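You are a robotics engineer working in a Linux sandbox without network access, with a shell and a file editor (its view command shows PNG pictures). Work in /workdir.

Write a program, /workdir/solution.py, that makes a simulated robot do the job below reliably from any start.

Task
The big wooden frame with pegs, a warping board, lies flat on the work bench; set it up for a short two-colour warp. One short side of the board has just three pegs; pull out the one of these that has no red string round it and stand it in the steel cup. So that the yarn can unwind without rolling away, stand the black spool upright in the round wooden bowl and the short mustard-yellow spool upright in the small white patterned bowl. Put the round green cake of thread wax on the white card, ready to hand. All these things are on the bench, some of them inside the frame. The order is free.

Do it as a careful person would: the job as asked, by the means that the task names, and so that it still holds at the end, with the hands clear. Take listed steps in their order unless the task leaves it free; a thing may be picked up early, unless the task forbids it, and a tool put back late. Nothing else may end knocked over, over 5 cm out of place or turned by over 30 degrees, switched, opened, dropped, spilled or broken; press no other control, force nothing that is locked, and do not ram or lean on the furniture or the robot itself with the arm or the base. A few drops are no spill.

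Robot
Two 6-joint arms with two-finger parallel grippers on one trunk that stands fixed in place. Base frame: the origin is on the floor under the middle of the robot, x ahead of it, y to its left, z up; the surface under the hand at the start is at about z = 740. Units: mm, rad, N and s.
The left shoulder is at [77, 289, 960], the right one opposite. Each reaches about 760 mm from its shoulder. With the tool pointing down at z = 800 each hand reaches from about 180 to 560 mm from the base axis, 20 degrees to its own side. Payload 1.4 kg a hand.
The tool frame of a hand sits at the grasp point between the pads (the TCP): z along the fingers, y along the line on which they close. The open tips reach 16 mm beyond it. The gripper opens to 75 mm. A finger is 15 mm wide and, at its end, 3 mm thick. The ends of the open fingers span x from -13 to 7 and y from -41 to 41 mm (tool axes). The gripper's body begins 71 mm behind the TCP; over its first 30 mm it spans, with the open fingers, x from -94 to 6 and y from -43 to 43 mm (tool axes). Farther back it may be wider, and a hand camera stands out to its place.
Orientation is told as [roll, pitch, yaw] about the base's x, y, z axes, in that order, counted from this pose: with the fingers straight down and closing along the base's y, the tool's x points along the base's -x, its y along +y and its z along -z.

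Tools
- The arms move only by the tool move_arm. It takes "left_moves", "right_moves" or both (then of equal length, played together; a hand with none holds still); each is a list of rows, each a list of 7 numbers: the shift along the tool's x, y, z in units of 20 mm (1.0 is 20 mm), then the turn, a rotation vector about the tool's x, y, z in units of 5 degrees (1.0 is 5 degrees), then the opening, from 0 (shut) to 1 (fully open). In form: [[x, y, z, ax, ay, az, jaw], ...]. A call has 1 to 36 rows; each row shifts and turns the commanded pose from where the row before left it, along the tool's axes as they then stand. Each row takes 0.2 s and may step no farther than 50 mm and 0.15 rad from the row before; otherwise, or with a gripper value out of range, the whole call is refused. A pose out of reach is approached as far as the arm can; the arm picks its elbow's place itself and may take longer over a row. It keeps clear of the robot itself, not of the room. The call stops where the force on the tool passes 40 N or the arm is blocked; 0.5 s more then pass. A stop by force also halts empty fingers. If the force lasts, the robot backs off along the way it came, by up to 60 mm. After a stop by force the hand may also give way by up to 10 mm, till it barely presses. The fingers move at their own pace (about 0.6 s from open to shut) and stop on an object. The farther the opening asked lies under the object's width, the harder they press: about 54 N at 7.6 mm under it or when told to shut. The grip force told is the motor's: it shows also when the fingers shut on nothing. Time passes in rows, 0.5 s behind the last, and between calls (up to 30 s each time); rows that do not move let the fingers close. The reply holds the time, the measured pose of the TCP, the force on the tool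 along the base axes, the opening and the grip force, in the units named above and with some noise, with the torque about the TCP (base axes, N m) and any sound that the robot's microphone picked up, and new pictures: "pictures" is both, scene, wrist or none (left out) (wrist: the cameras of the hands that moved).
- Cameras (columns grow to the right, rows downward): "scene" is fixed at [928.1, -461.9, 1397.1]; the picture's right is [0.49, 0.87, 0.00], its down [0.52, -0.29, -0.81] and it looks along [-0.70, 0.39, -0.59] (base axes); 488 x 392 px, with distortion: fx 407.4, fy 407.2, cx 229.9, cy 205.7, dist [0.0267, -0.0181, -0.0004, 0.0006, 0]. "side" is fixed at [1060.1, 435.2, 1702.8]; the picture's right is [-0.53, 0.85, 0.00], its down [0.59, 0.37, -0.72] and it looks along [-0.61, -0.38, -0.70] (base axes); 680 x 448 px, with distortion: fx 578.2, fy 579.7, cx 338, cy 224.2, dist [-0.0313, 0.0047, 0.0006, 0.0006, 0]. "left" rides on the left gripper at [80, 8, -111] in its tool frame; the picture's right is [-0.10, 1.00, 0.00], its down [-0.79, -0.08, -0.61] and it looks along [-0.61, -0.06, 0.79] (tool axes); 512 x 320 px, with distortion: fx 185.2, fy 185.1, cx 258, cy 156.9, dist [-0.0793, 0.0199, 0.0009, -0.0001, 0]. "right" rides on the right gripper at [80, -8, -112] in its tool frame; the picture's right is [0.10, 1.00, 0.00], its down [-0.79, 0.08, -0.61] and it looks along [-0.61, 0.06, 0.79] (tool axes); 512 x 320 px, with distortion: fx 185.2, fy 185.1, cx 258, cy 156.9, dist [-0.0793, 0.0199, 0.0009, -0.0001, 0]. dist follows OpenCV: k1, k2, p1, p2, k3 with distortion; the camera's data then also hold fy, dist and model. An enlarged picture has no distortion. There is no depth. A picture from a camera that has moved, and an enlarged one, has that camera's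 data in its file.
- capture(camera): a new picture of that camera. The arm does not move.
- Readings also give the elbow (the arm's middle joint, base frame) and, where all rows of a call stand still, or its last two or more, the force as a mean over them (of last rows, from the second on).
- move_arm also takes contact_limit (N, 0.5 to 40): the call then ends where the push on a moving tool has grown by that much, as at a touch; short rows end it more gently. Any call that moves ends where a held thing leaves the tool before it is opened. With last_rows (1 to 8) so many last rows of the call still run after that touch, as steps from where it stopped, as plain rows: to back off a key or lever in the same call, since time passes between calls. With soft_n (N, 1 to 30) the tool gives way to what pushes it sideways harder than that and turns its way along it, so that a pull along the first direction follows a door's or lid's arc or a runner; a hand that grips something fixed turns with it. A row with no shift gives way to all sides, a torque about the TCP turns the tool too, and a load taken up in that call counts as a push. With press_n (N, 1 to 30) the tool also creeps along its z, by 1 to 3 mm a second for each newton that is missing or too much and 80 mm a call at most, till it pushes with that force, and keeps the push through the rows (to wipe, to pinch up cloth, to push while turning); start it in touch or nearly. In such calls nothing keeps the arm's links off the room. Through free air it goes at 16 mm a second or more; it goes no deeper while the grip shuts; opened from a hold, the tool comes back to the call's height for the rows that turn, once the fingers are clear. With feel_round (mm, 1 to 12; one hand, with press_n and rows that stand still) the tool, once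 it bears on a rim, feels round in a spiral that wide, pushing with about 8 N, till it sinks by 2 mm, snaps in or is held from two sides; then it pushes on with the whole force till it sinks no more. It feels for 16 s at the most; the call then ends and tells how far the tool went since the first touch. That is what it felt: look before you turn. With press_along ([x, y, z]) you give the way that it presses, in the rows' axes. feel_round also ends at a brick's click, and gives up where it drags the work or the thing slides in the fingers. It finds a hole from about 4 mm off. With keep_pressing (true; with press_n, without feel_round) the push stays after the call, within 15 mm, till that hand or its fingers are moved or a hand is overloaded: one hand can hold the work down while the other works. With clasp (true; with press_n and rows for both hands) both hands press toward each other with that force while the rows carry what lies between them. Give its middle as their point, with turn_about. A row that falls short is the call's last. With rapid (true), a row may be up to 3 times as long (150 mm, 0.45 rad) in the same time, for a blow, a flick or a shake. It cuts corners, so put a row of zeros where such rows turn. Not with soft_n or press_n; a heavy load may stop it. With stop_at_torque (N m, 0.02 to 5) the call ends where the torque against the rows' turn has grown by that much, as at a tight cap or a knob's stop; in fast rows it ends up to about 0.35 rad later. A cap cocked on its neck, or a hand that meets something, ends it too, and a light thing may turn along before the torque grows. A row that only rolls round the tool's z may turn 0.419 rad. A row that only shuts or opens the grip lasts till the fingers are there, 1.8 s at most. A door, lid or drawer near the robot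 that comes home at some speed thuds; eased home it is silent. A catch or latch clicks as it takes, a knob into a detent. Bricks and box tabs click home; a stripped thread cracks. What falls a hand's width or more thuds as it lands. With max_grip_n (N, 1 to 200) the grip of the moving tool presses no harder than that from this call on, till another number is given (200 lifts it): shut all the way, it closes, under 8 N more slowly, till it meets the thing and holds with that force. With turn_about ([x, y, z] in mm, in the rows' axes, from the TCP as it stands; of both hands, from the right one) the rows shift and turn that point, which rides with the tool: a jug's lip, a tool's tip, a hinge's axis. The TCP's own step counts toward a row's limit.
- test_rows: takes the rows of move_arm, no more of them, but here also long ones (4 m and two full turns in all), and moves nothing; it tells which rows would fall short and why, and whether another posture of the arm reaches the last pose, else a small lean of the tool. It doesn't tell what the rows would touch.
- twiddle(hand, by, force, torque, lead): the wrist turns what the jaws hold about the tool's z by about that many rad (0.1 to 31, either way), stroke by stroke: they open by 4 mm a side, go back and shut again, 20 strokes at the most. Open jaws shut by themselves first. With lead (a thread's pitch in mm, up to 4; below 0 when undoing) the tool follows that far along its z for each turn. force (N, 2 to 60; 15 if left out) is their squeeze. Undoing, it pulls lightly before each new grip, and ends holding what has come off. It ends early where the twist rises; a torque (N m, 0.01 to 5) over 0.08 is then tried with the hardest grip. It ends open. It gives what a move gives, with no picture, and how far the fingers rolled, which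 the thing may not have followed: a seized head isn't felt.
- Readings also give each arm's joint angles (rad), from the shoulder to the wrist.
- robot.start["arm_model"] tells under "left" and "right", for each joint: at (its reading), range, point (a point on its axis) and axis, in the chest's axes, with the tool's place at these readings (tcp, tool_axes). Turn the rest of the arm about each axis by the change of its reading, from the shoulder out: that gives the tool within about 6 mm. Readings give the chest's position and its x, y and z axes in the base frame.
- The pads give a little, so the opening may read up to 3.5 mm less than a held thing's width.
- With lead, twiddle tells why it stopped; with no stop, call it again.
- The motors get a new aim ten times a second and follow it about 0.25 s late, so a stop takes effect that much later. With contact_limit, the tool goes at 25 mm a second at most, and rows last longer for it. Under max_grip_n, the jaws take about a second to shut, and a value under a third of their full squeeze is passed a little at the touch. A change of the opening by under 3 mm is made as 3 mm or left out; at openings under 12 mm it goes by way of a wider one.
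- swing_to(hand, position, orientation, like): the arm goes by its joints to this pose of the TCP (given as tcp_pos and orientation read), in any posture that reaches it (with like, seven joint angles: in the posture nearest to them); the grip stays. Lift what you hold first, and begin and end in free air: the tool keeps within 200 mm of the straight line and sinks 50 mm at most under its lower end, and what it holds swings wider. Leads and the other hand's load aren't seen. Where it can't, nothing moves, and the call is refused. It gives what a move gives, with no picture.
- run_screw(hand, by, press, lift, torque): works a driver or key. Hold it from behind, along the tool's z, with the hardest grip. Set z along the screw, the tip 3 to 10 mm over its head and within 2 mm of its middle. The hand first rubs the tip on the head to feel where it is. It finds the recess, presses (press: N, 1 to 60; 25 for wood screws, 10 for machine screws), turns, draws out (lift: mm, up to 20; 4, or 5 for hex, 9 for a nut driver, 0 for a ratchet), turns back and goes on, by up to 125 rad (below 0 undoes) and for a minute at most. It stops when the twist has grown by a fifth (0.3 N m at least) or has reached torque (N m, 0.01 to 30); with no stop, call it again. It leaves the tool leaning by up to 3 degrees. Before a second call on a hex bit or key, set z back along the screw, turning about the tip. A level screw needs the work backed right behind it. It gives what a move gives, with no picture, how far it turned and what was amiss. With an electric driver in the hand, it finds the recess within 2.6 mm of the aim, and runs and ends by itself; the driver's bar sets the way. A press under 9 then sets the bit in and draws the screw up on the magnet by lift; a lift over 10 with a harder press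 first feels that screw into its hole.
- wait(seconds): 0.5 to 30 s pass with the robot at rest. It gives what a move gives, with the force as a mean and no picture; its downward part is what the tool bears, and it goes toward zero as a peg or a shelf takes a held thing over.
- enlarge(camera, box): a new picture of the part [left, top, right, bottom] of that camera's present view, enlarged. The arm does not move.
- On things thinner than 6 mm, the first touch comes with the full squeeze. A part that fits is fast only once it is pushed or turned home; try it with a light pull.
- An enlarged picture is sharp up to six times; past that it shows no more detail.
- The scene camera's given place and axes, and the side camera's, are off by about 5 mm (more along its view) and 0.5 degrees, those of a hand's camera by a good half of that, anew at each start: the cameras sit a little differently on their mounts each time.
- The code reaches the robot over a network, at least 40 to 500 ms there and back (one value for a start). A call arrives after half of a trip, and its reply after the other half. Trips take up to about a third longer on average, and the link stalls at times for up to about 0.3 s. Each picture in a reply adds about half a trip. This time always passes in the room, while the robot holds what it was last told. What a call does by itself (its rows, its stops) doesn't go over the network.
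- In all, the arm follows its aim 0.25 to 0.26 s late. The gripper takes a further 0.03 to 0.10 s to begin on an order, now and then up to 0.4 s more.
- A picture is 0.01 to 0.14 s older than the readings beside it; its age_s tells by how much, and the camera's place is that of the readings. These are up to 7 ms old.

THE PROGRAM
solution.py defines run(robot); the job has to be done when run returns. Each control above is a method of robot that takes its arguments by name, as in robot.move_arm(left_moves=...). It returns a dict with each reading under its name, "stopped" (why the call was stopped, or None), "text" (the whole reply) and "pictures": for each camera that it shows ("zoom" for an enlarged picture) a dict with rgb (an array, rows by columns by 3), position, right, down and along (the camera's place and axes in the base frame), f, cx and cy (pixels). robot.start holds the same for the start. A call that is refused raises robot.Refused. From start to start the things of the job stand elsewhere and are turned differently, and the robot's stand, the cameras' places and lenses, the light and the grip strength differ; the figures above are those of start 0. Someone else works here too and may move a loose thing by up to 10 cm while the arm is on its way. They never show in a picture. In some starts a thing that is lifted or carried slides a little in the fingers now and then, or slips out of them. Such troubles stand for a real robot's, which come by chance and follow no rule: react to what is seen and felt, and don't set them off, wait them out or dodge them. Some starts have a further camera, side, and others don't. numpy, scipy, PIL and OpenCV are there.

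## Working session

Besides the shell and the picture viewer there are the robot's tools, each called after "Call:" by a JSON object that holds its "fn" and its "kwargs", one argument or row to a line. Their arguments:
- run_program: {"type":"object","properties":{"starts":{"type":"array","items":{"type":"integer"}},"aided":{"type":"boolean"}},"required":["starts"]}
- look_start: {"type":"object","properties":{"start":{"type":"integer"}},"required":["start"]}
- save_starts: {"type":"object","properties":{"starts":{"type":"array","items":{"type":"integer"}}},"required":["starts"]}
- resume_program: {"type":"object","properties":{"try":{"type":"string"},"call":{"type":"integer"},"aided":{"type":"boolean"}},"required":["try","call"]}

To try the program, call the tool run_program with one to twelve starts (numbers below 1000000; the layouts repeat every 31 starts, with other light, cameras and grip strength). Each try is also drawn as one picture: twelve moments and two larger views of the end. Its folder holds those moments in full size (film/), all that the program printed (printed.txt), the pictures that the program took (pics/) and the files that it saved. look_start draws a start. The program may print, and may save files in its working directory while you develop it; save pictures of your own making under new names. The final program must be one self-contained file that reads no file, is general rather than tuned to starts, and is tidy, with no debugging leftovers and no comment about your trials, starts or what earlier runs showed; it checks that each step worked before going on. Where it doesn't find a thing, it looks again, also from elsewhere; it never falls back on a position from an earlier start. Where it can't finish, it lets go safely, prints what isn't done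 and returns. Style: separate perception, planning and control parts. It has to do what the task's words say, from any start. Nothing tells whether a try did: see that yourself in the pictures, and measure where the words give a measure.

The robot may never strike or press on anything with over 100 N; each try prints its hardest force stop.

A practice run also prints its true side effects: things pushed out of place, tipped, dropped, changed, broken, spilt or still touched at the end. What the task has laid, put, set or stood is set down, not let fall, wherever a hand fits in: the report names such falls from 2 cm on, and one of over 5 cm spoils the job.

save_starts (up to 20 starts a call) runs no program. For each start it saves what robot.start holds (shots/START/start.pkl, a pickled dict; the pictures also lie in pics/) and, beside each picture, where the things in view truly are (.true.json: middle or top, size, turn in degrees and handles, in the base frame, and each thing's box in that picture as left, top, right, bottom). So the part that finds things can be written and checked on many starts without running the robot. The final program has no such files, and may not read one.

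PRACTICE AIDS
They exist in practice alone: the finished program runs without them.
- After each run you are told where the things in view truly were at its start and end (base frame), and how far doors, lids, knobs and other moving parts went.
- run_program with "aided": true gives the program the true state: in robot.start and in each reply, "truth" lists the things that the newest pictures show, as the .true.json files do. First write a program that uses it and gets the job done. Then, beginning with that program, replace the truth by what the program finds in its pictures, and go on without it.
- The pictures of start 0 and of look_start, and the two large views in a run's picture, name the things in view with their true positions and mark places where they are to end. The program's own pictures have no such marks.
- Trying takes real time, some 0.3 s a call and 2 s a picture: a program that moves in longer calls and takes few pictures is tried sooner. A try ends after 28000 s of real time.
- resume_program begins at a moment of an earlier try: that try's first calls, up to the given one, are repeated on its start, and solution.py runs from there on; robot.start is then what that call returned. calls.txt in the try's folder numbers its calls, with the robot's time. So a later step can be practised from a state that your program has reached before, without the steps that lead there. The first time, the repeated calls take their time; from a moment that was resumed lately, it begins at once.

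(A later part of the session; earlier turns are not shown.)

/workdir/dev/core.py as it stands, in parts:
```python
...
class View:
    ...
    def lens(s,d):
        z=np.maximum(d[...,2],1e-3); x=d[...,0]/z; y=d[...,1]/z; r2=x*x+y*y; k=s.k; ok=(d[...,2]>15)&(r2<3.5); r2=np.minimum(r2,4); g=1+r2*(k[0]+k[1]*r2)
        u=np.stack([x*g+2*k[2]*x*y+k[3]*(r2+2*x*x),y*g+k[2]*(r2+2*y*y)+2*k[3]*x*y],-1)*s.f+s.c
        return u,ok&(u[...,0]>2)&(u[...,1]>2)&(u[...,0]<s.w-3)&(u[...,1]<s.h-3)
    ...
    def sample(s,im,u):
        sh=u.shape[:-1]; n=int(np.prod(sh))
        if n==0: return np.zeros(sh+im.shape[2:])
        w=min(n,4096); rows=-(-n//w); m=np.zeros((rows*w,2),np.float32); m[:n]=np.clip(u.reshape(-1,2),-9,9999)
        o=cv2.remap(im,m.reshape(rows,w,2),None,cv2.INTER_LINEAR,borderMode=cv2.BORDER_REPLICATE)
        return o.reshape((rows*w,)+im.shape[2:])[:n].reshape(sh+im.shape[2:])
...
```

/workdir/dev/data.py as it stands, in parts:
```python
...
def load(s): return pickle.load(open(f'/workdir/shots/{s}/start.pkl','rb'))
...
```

View /workdir/viz/a.png

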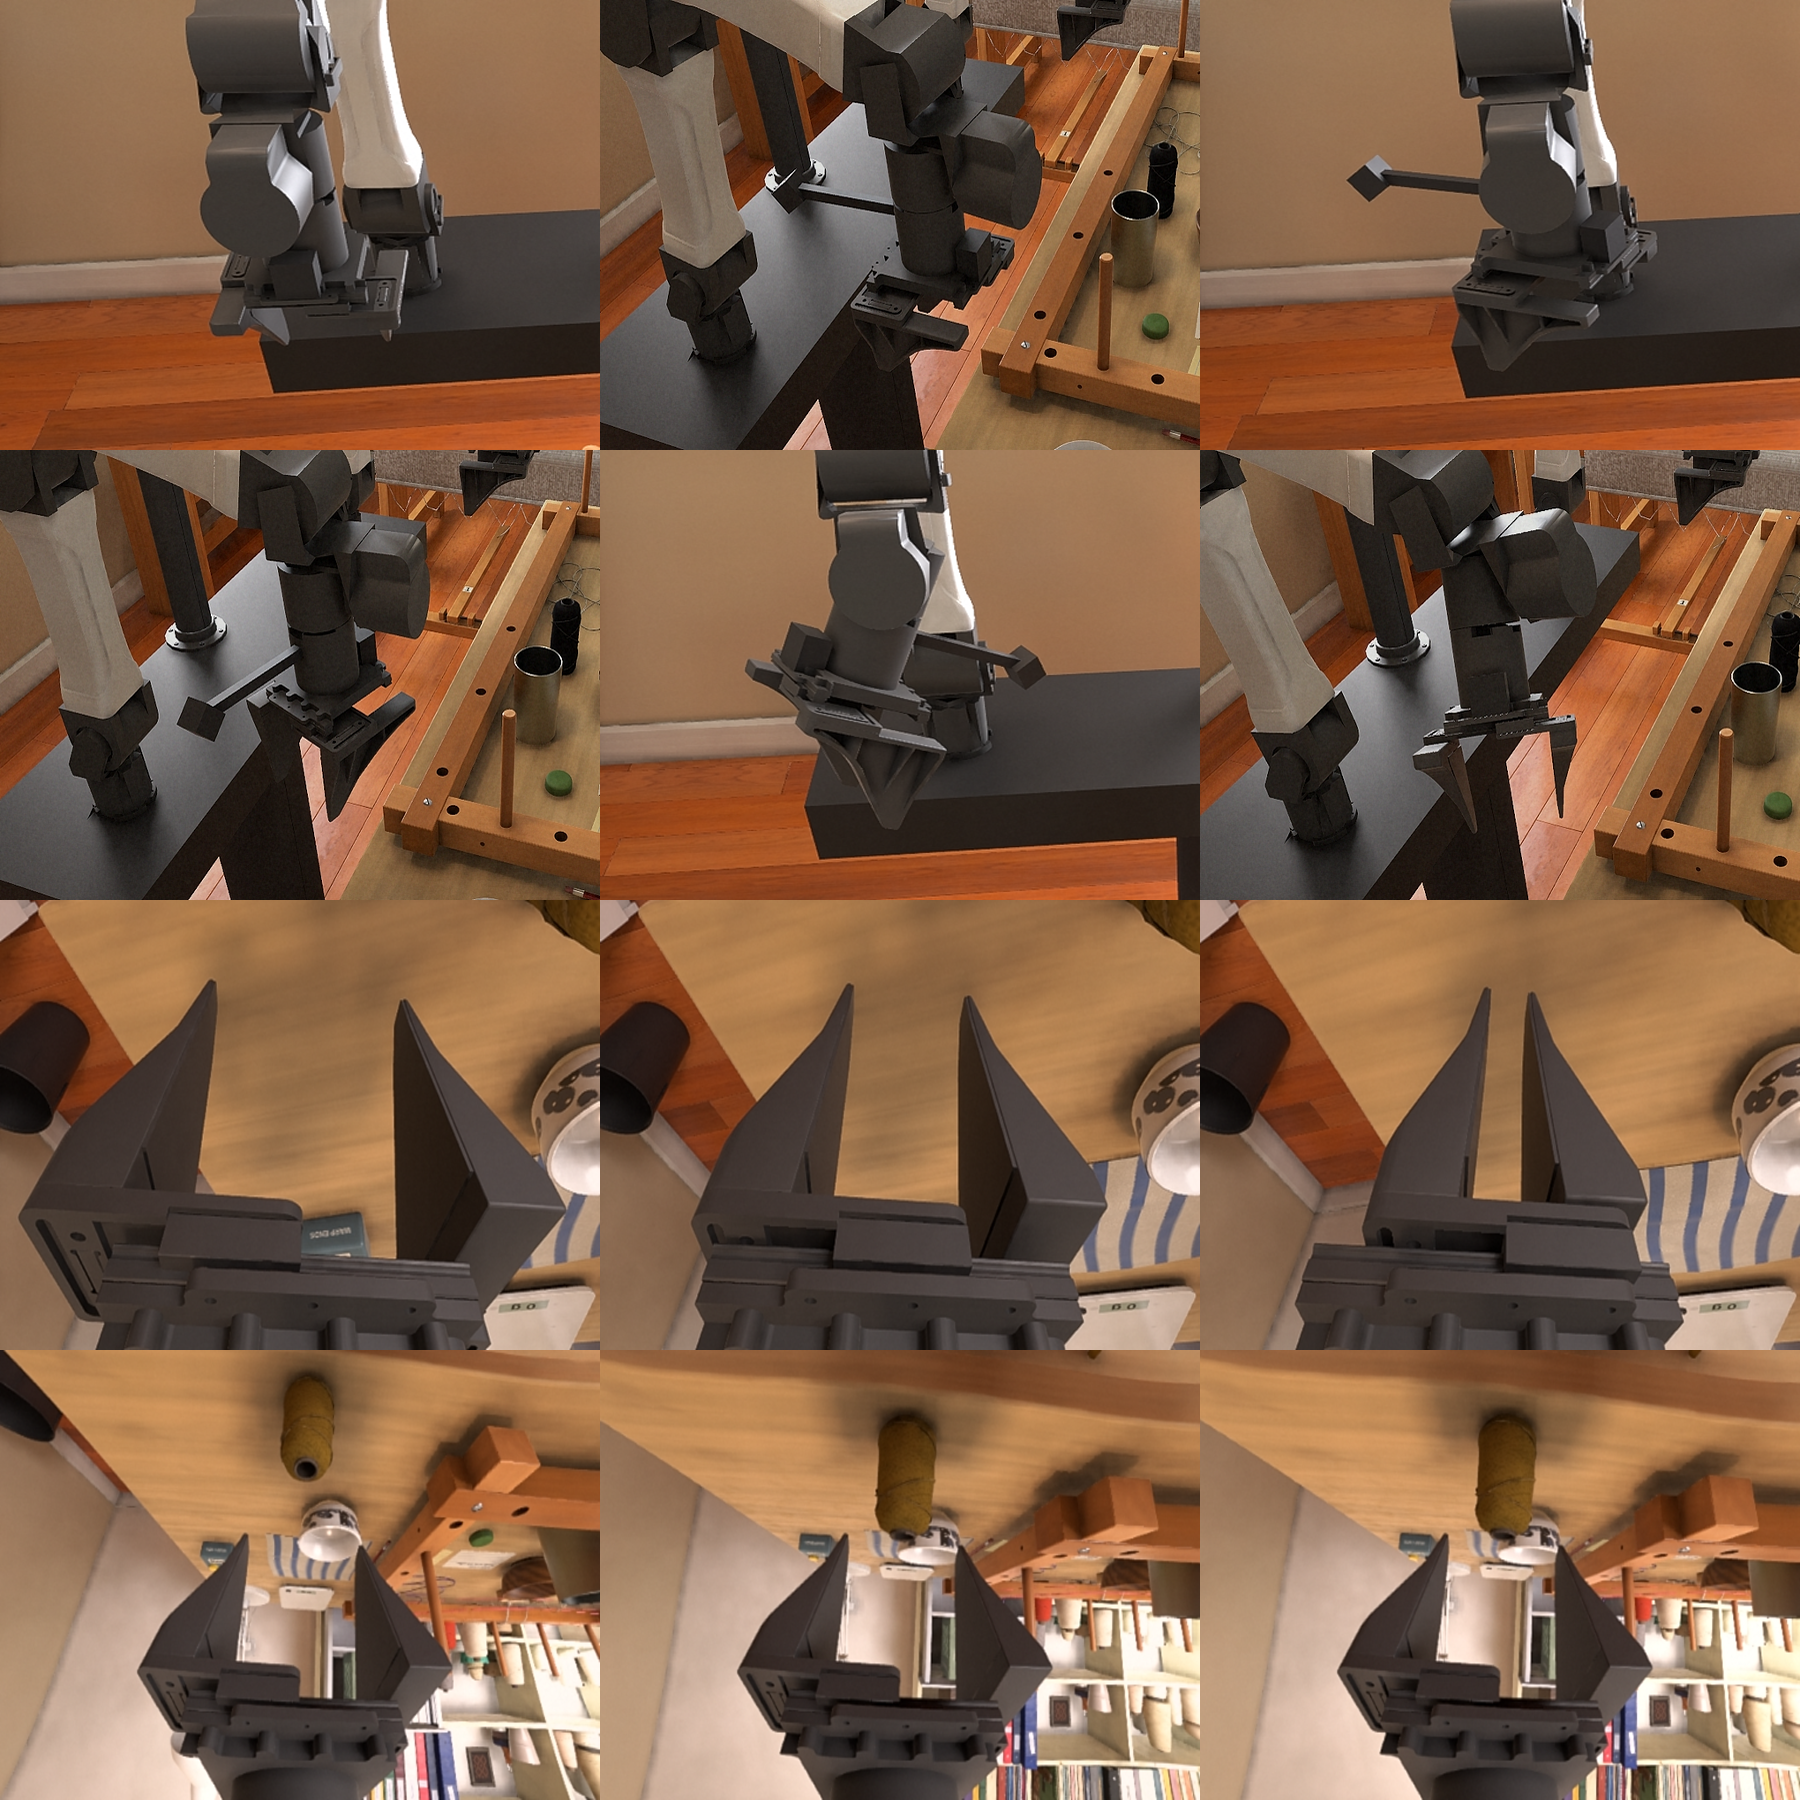

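View /workdir/viz/b.png

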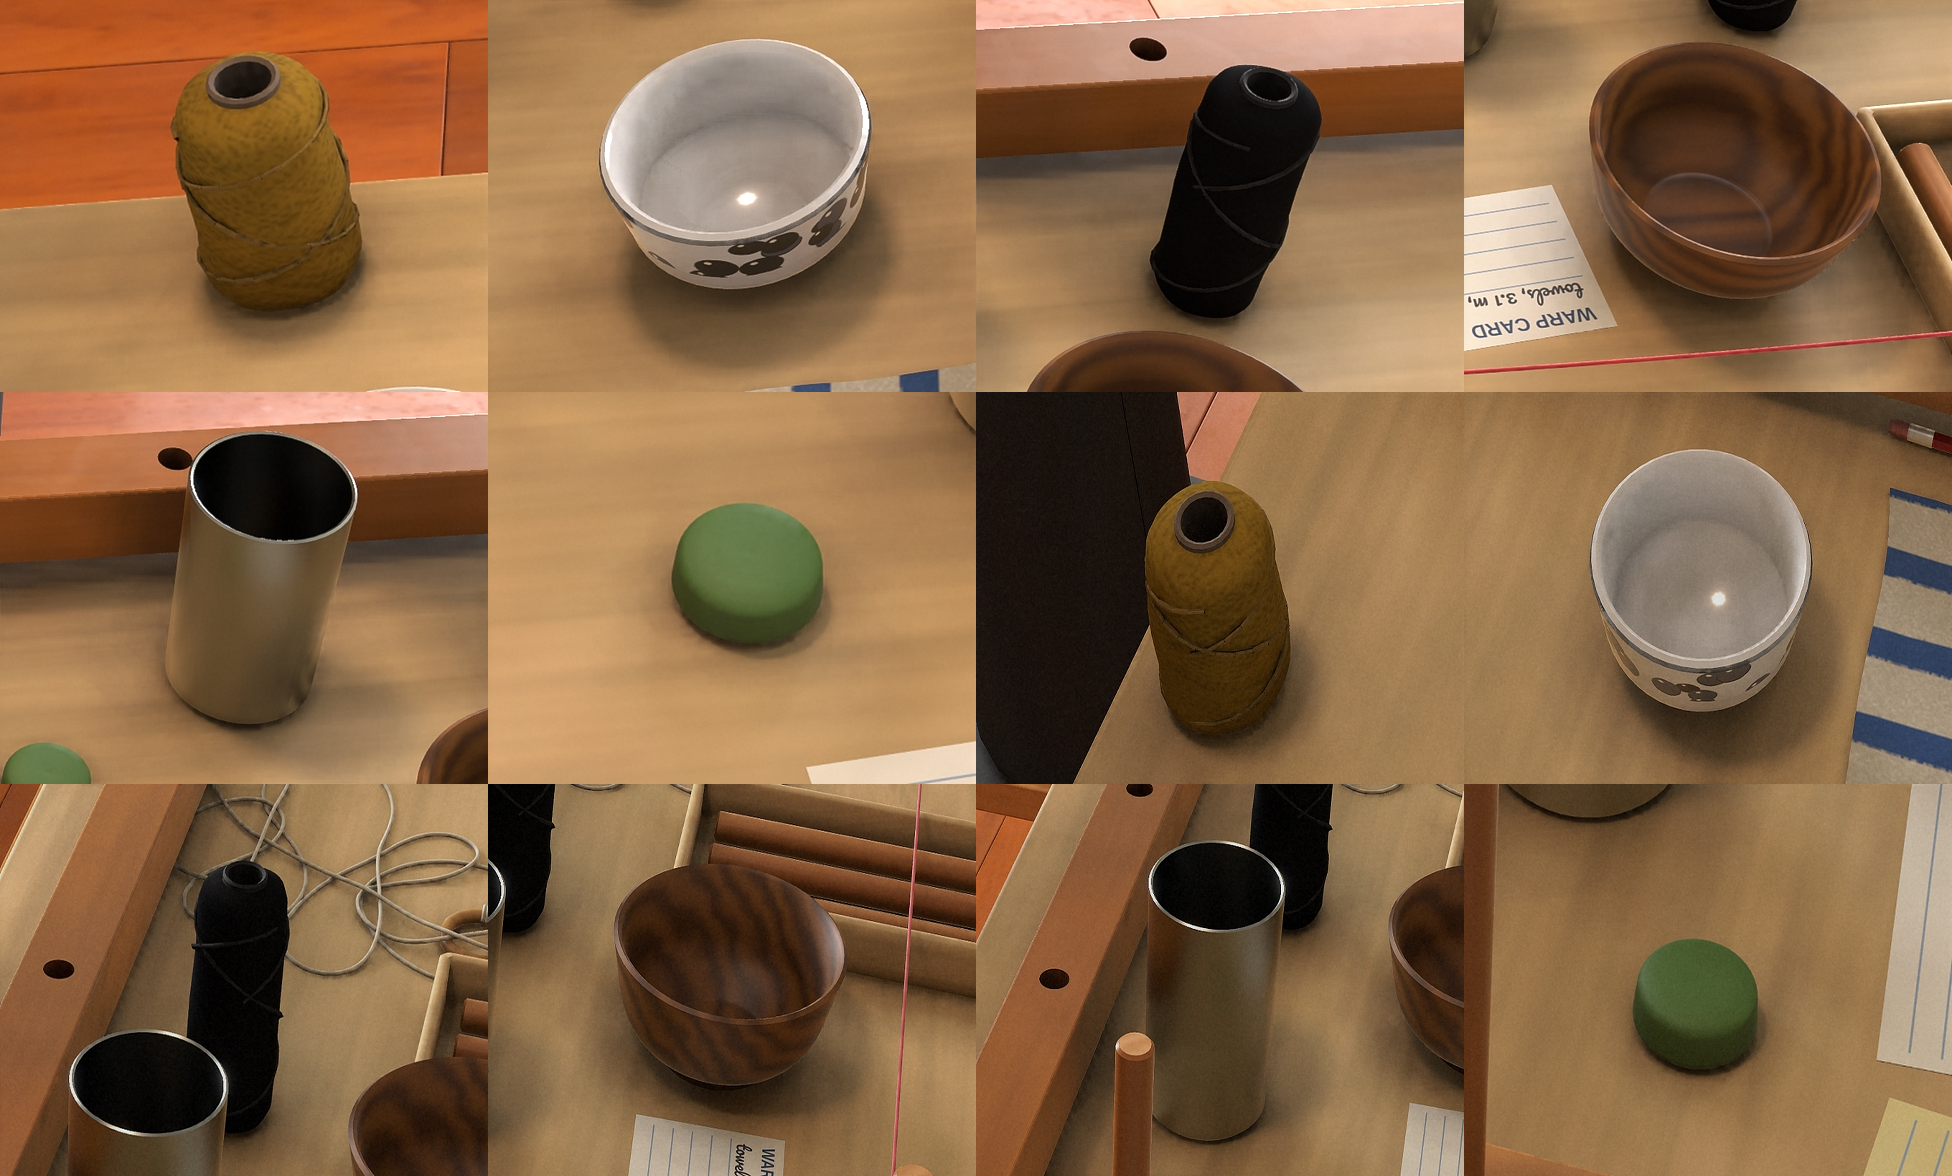

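```bash
cd /workdir/dev; cat > conv.py <<'E'
from core import *; import pickle
for run in('003_start0','004_start24'):
  log=pickle.load(open(f'../runs/{run}/log.pkl','rb')); st=log[0][1]
  for k,r in log[1:13]:
    z=r['pictures']['zoom']; c=[p for p in st['pictures'].values() if np.allclose(p['position'],z['position'])][0]
    v=View(c); h,w=z['rgb'].shape[:2]; u=np.stack(np.meshgrid(np.arange(w),np.arange(h)),-1)
    d=np.concatenate([(u-[z['cx'],z['cy']])/z['f'],np.ones((h,w,1))],-1)*500
    a=v.sample(c['rgb'].astype(np.float32),v.lens(d)[0])[...,1].copy(); s=z['f']/c['f']; b=cv2.GaussianBlur(z['rgb'][...,1].astype(np.float32),(0,0),s*.6)
    W=np.eye(2,3,dtype=np.float32); cv2.findTransformECC(a,b,W,cv2.MOTION_TRANSLATION); print(round(s,1),W[:,2].round(2),(W[:,2]/s).round(2))
E
python3 conv.py
```

```text
3.6 [1.07 1.41] [0.29 0.39]
7.1 [1.22 3.05] [0.17 0.43]
5.2 [1.92 1.23] [0.37 0.24]
6.2 [3.02 3.02] [0.48 0.48]
5.3 [1.56 2.47] [0.29 0.47]
5.5 [1.85 2.3 ] [0.34 0.42]
4.0 [1.23 1.56] [0.31 0.39]
4.3 [1.33 1.01] [0.31 0.24]
9.3 [2.58 3.46] [0.28 0.37]
6.9 [3.02 1.16] [0.44 0.17]
5.5 [1.62 1.56] [0.3  0.29]
4.9 [1.26 1.44] [0.26 0.29]
7.4 [1.88 3.46] [0.25 0.47]
5.3 [1.61 1.3 ] [0.3  0.25]
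5.2 [2.09 1.57] [0.4 0.3]
4.5 [1.45 1.92] [0.32 0.43]
4.9 [1.48 1.8 ] [0.3  0.37]
8.2 [-1.3  5.8] [-0.16  0.71]
5.6 [2.27 2.09] [0.41 0.37]
4.5 [1.35 1.13] [0.3  0.25]
6.2 [2.22 2.72] [0.36 0.44]
5.6 [1.92 3.32] [0.34 0.59]
5.4 [1.68 2.04] [0.31 0.38]
8.7 [2.99 5.76] [0.35 0.67]
```

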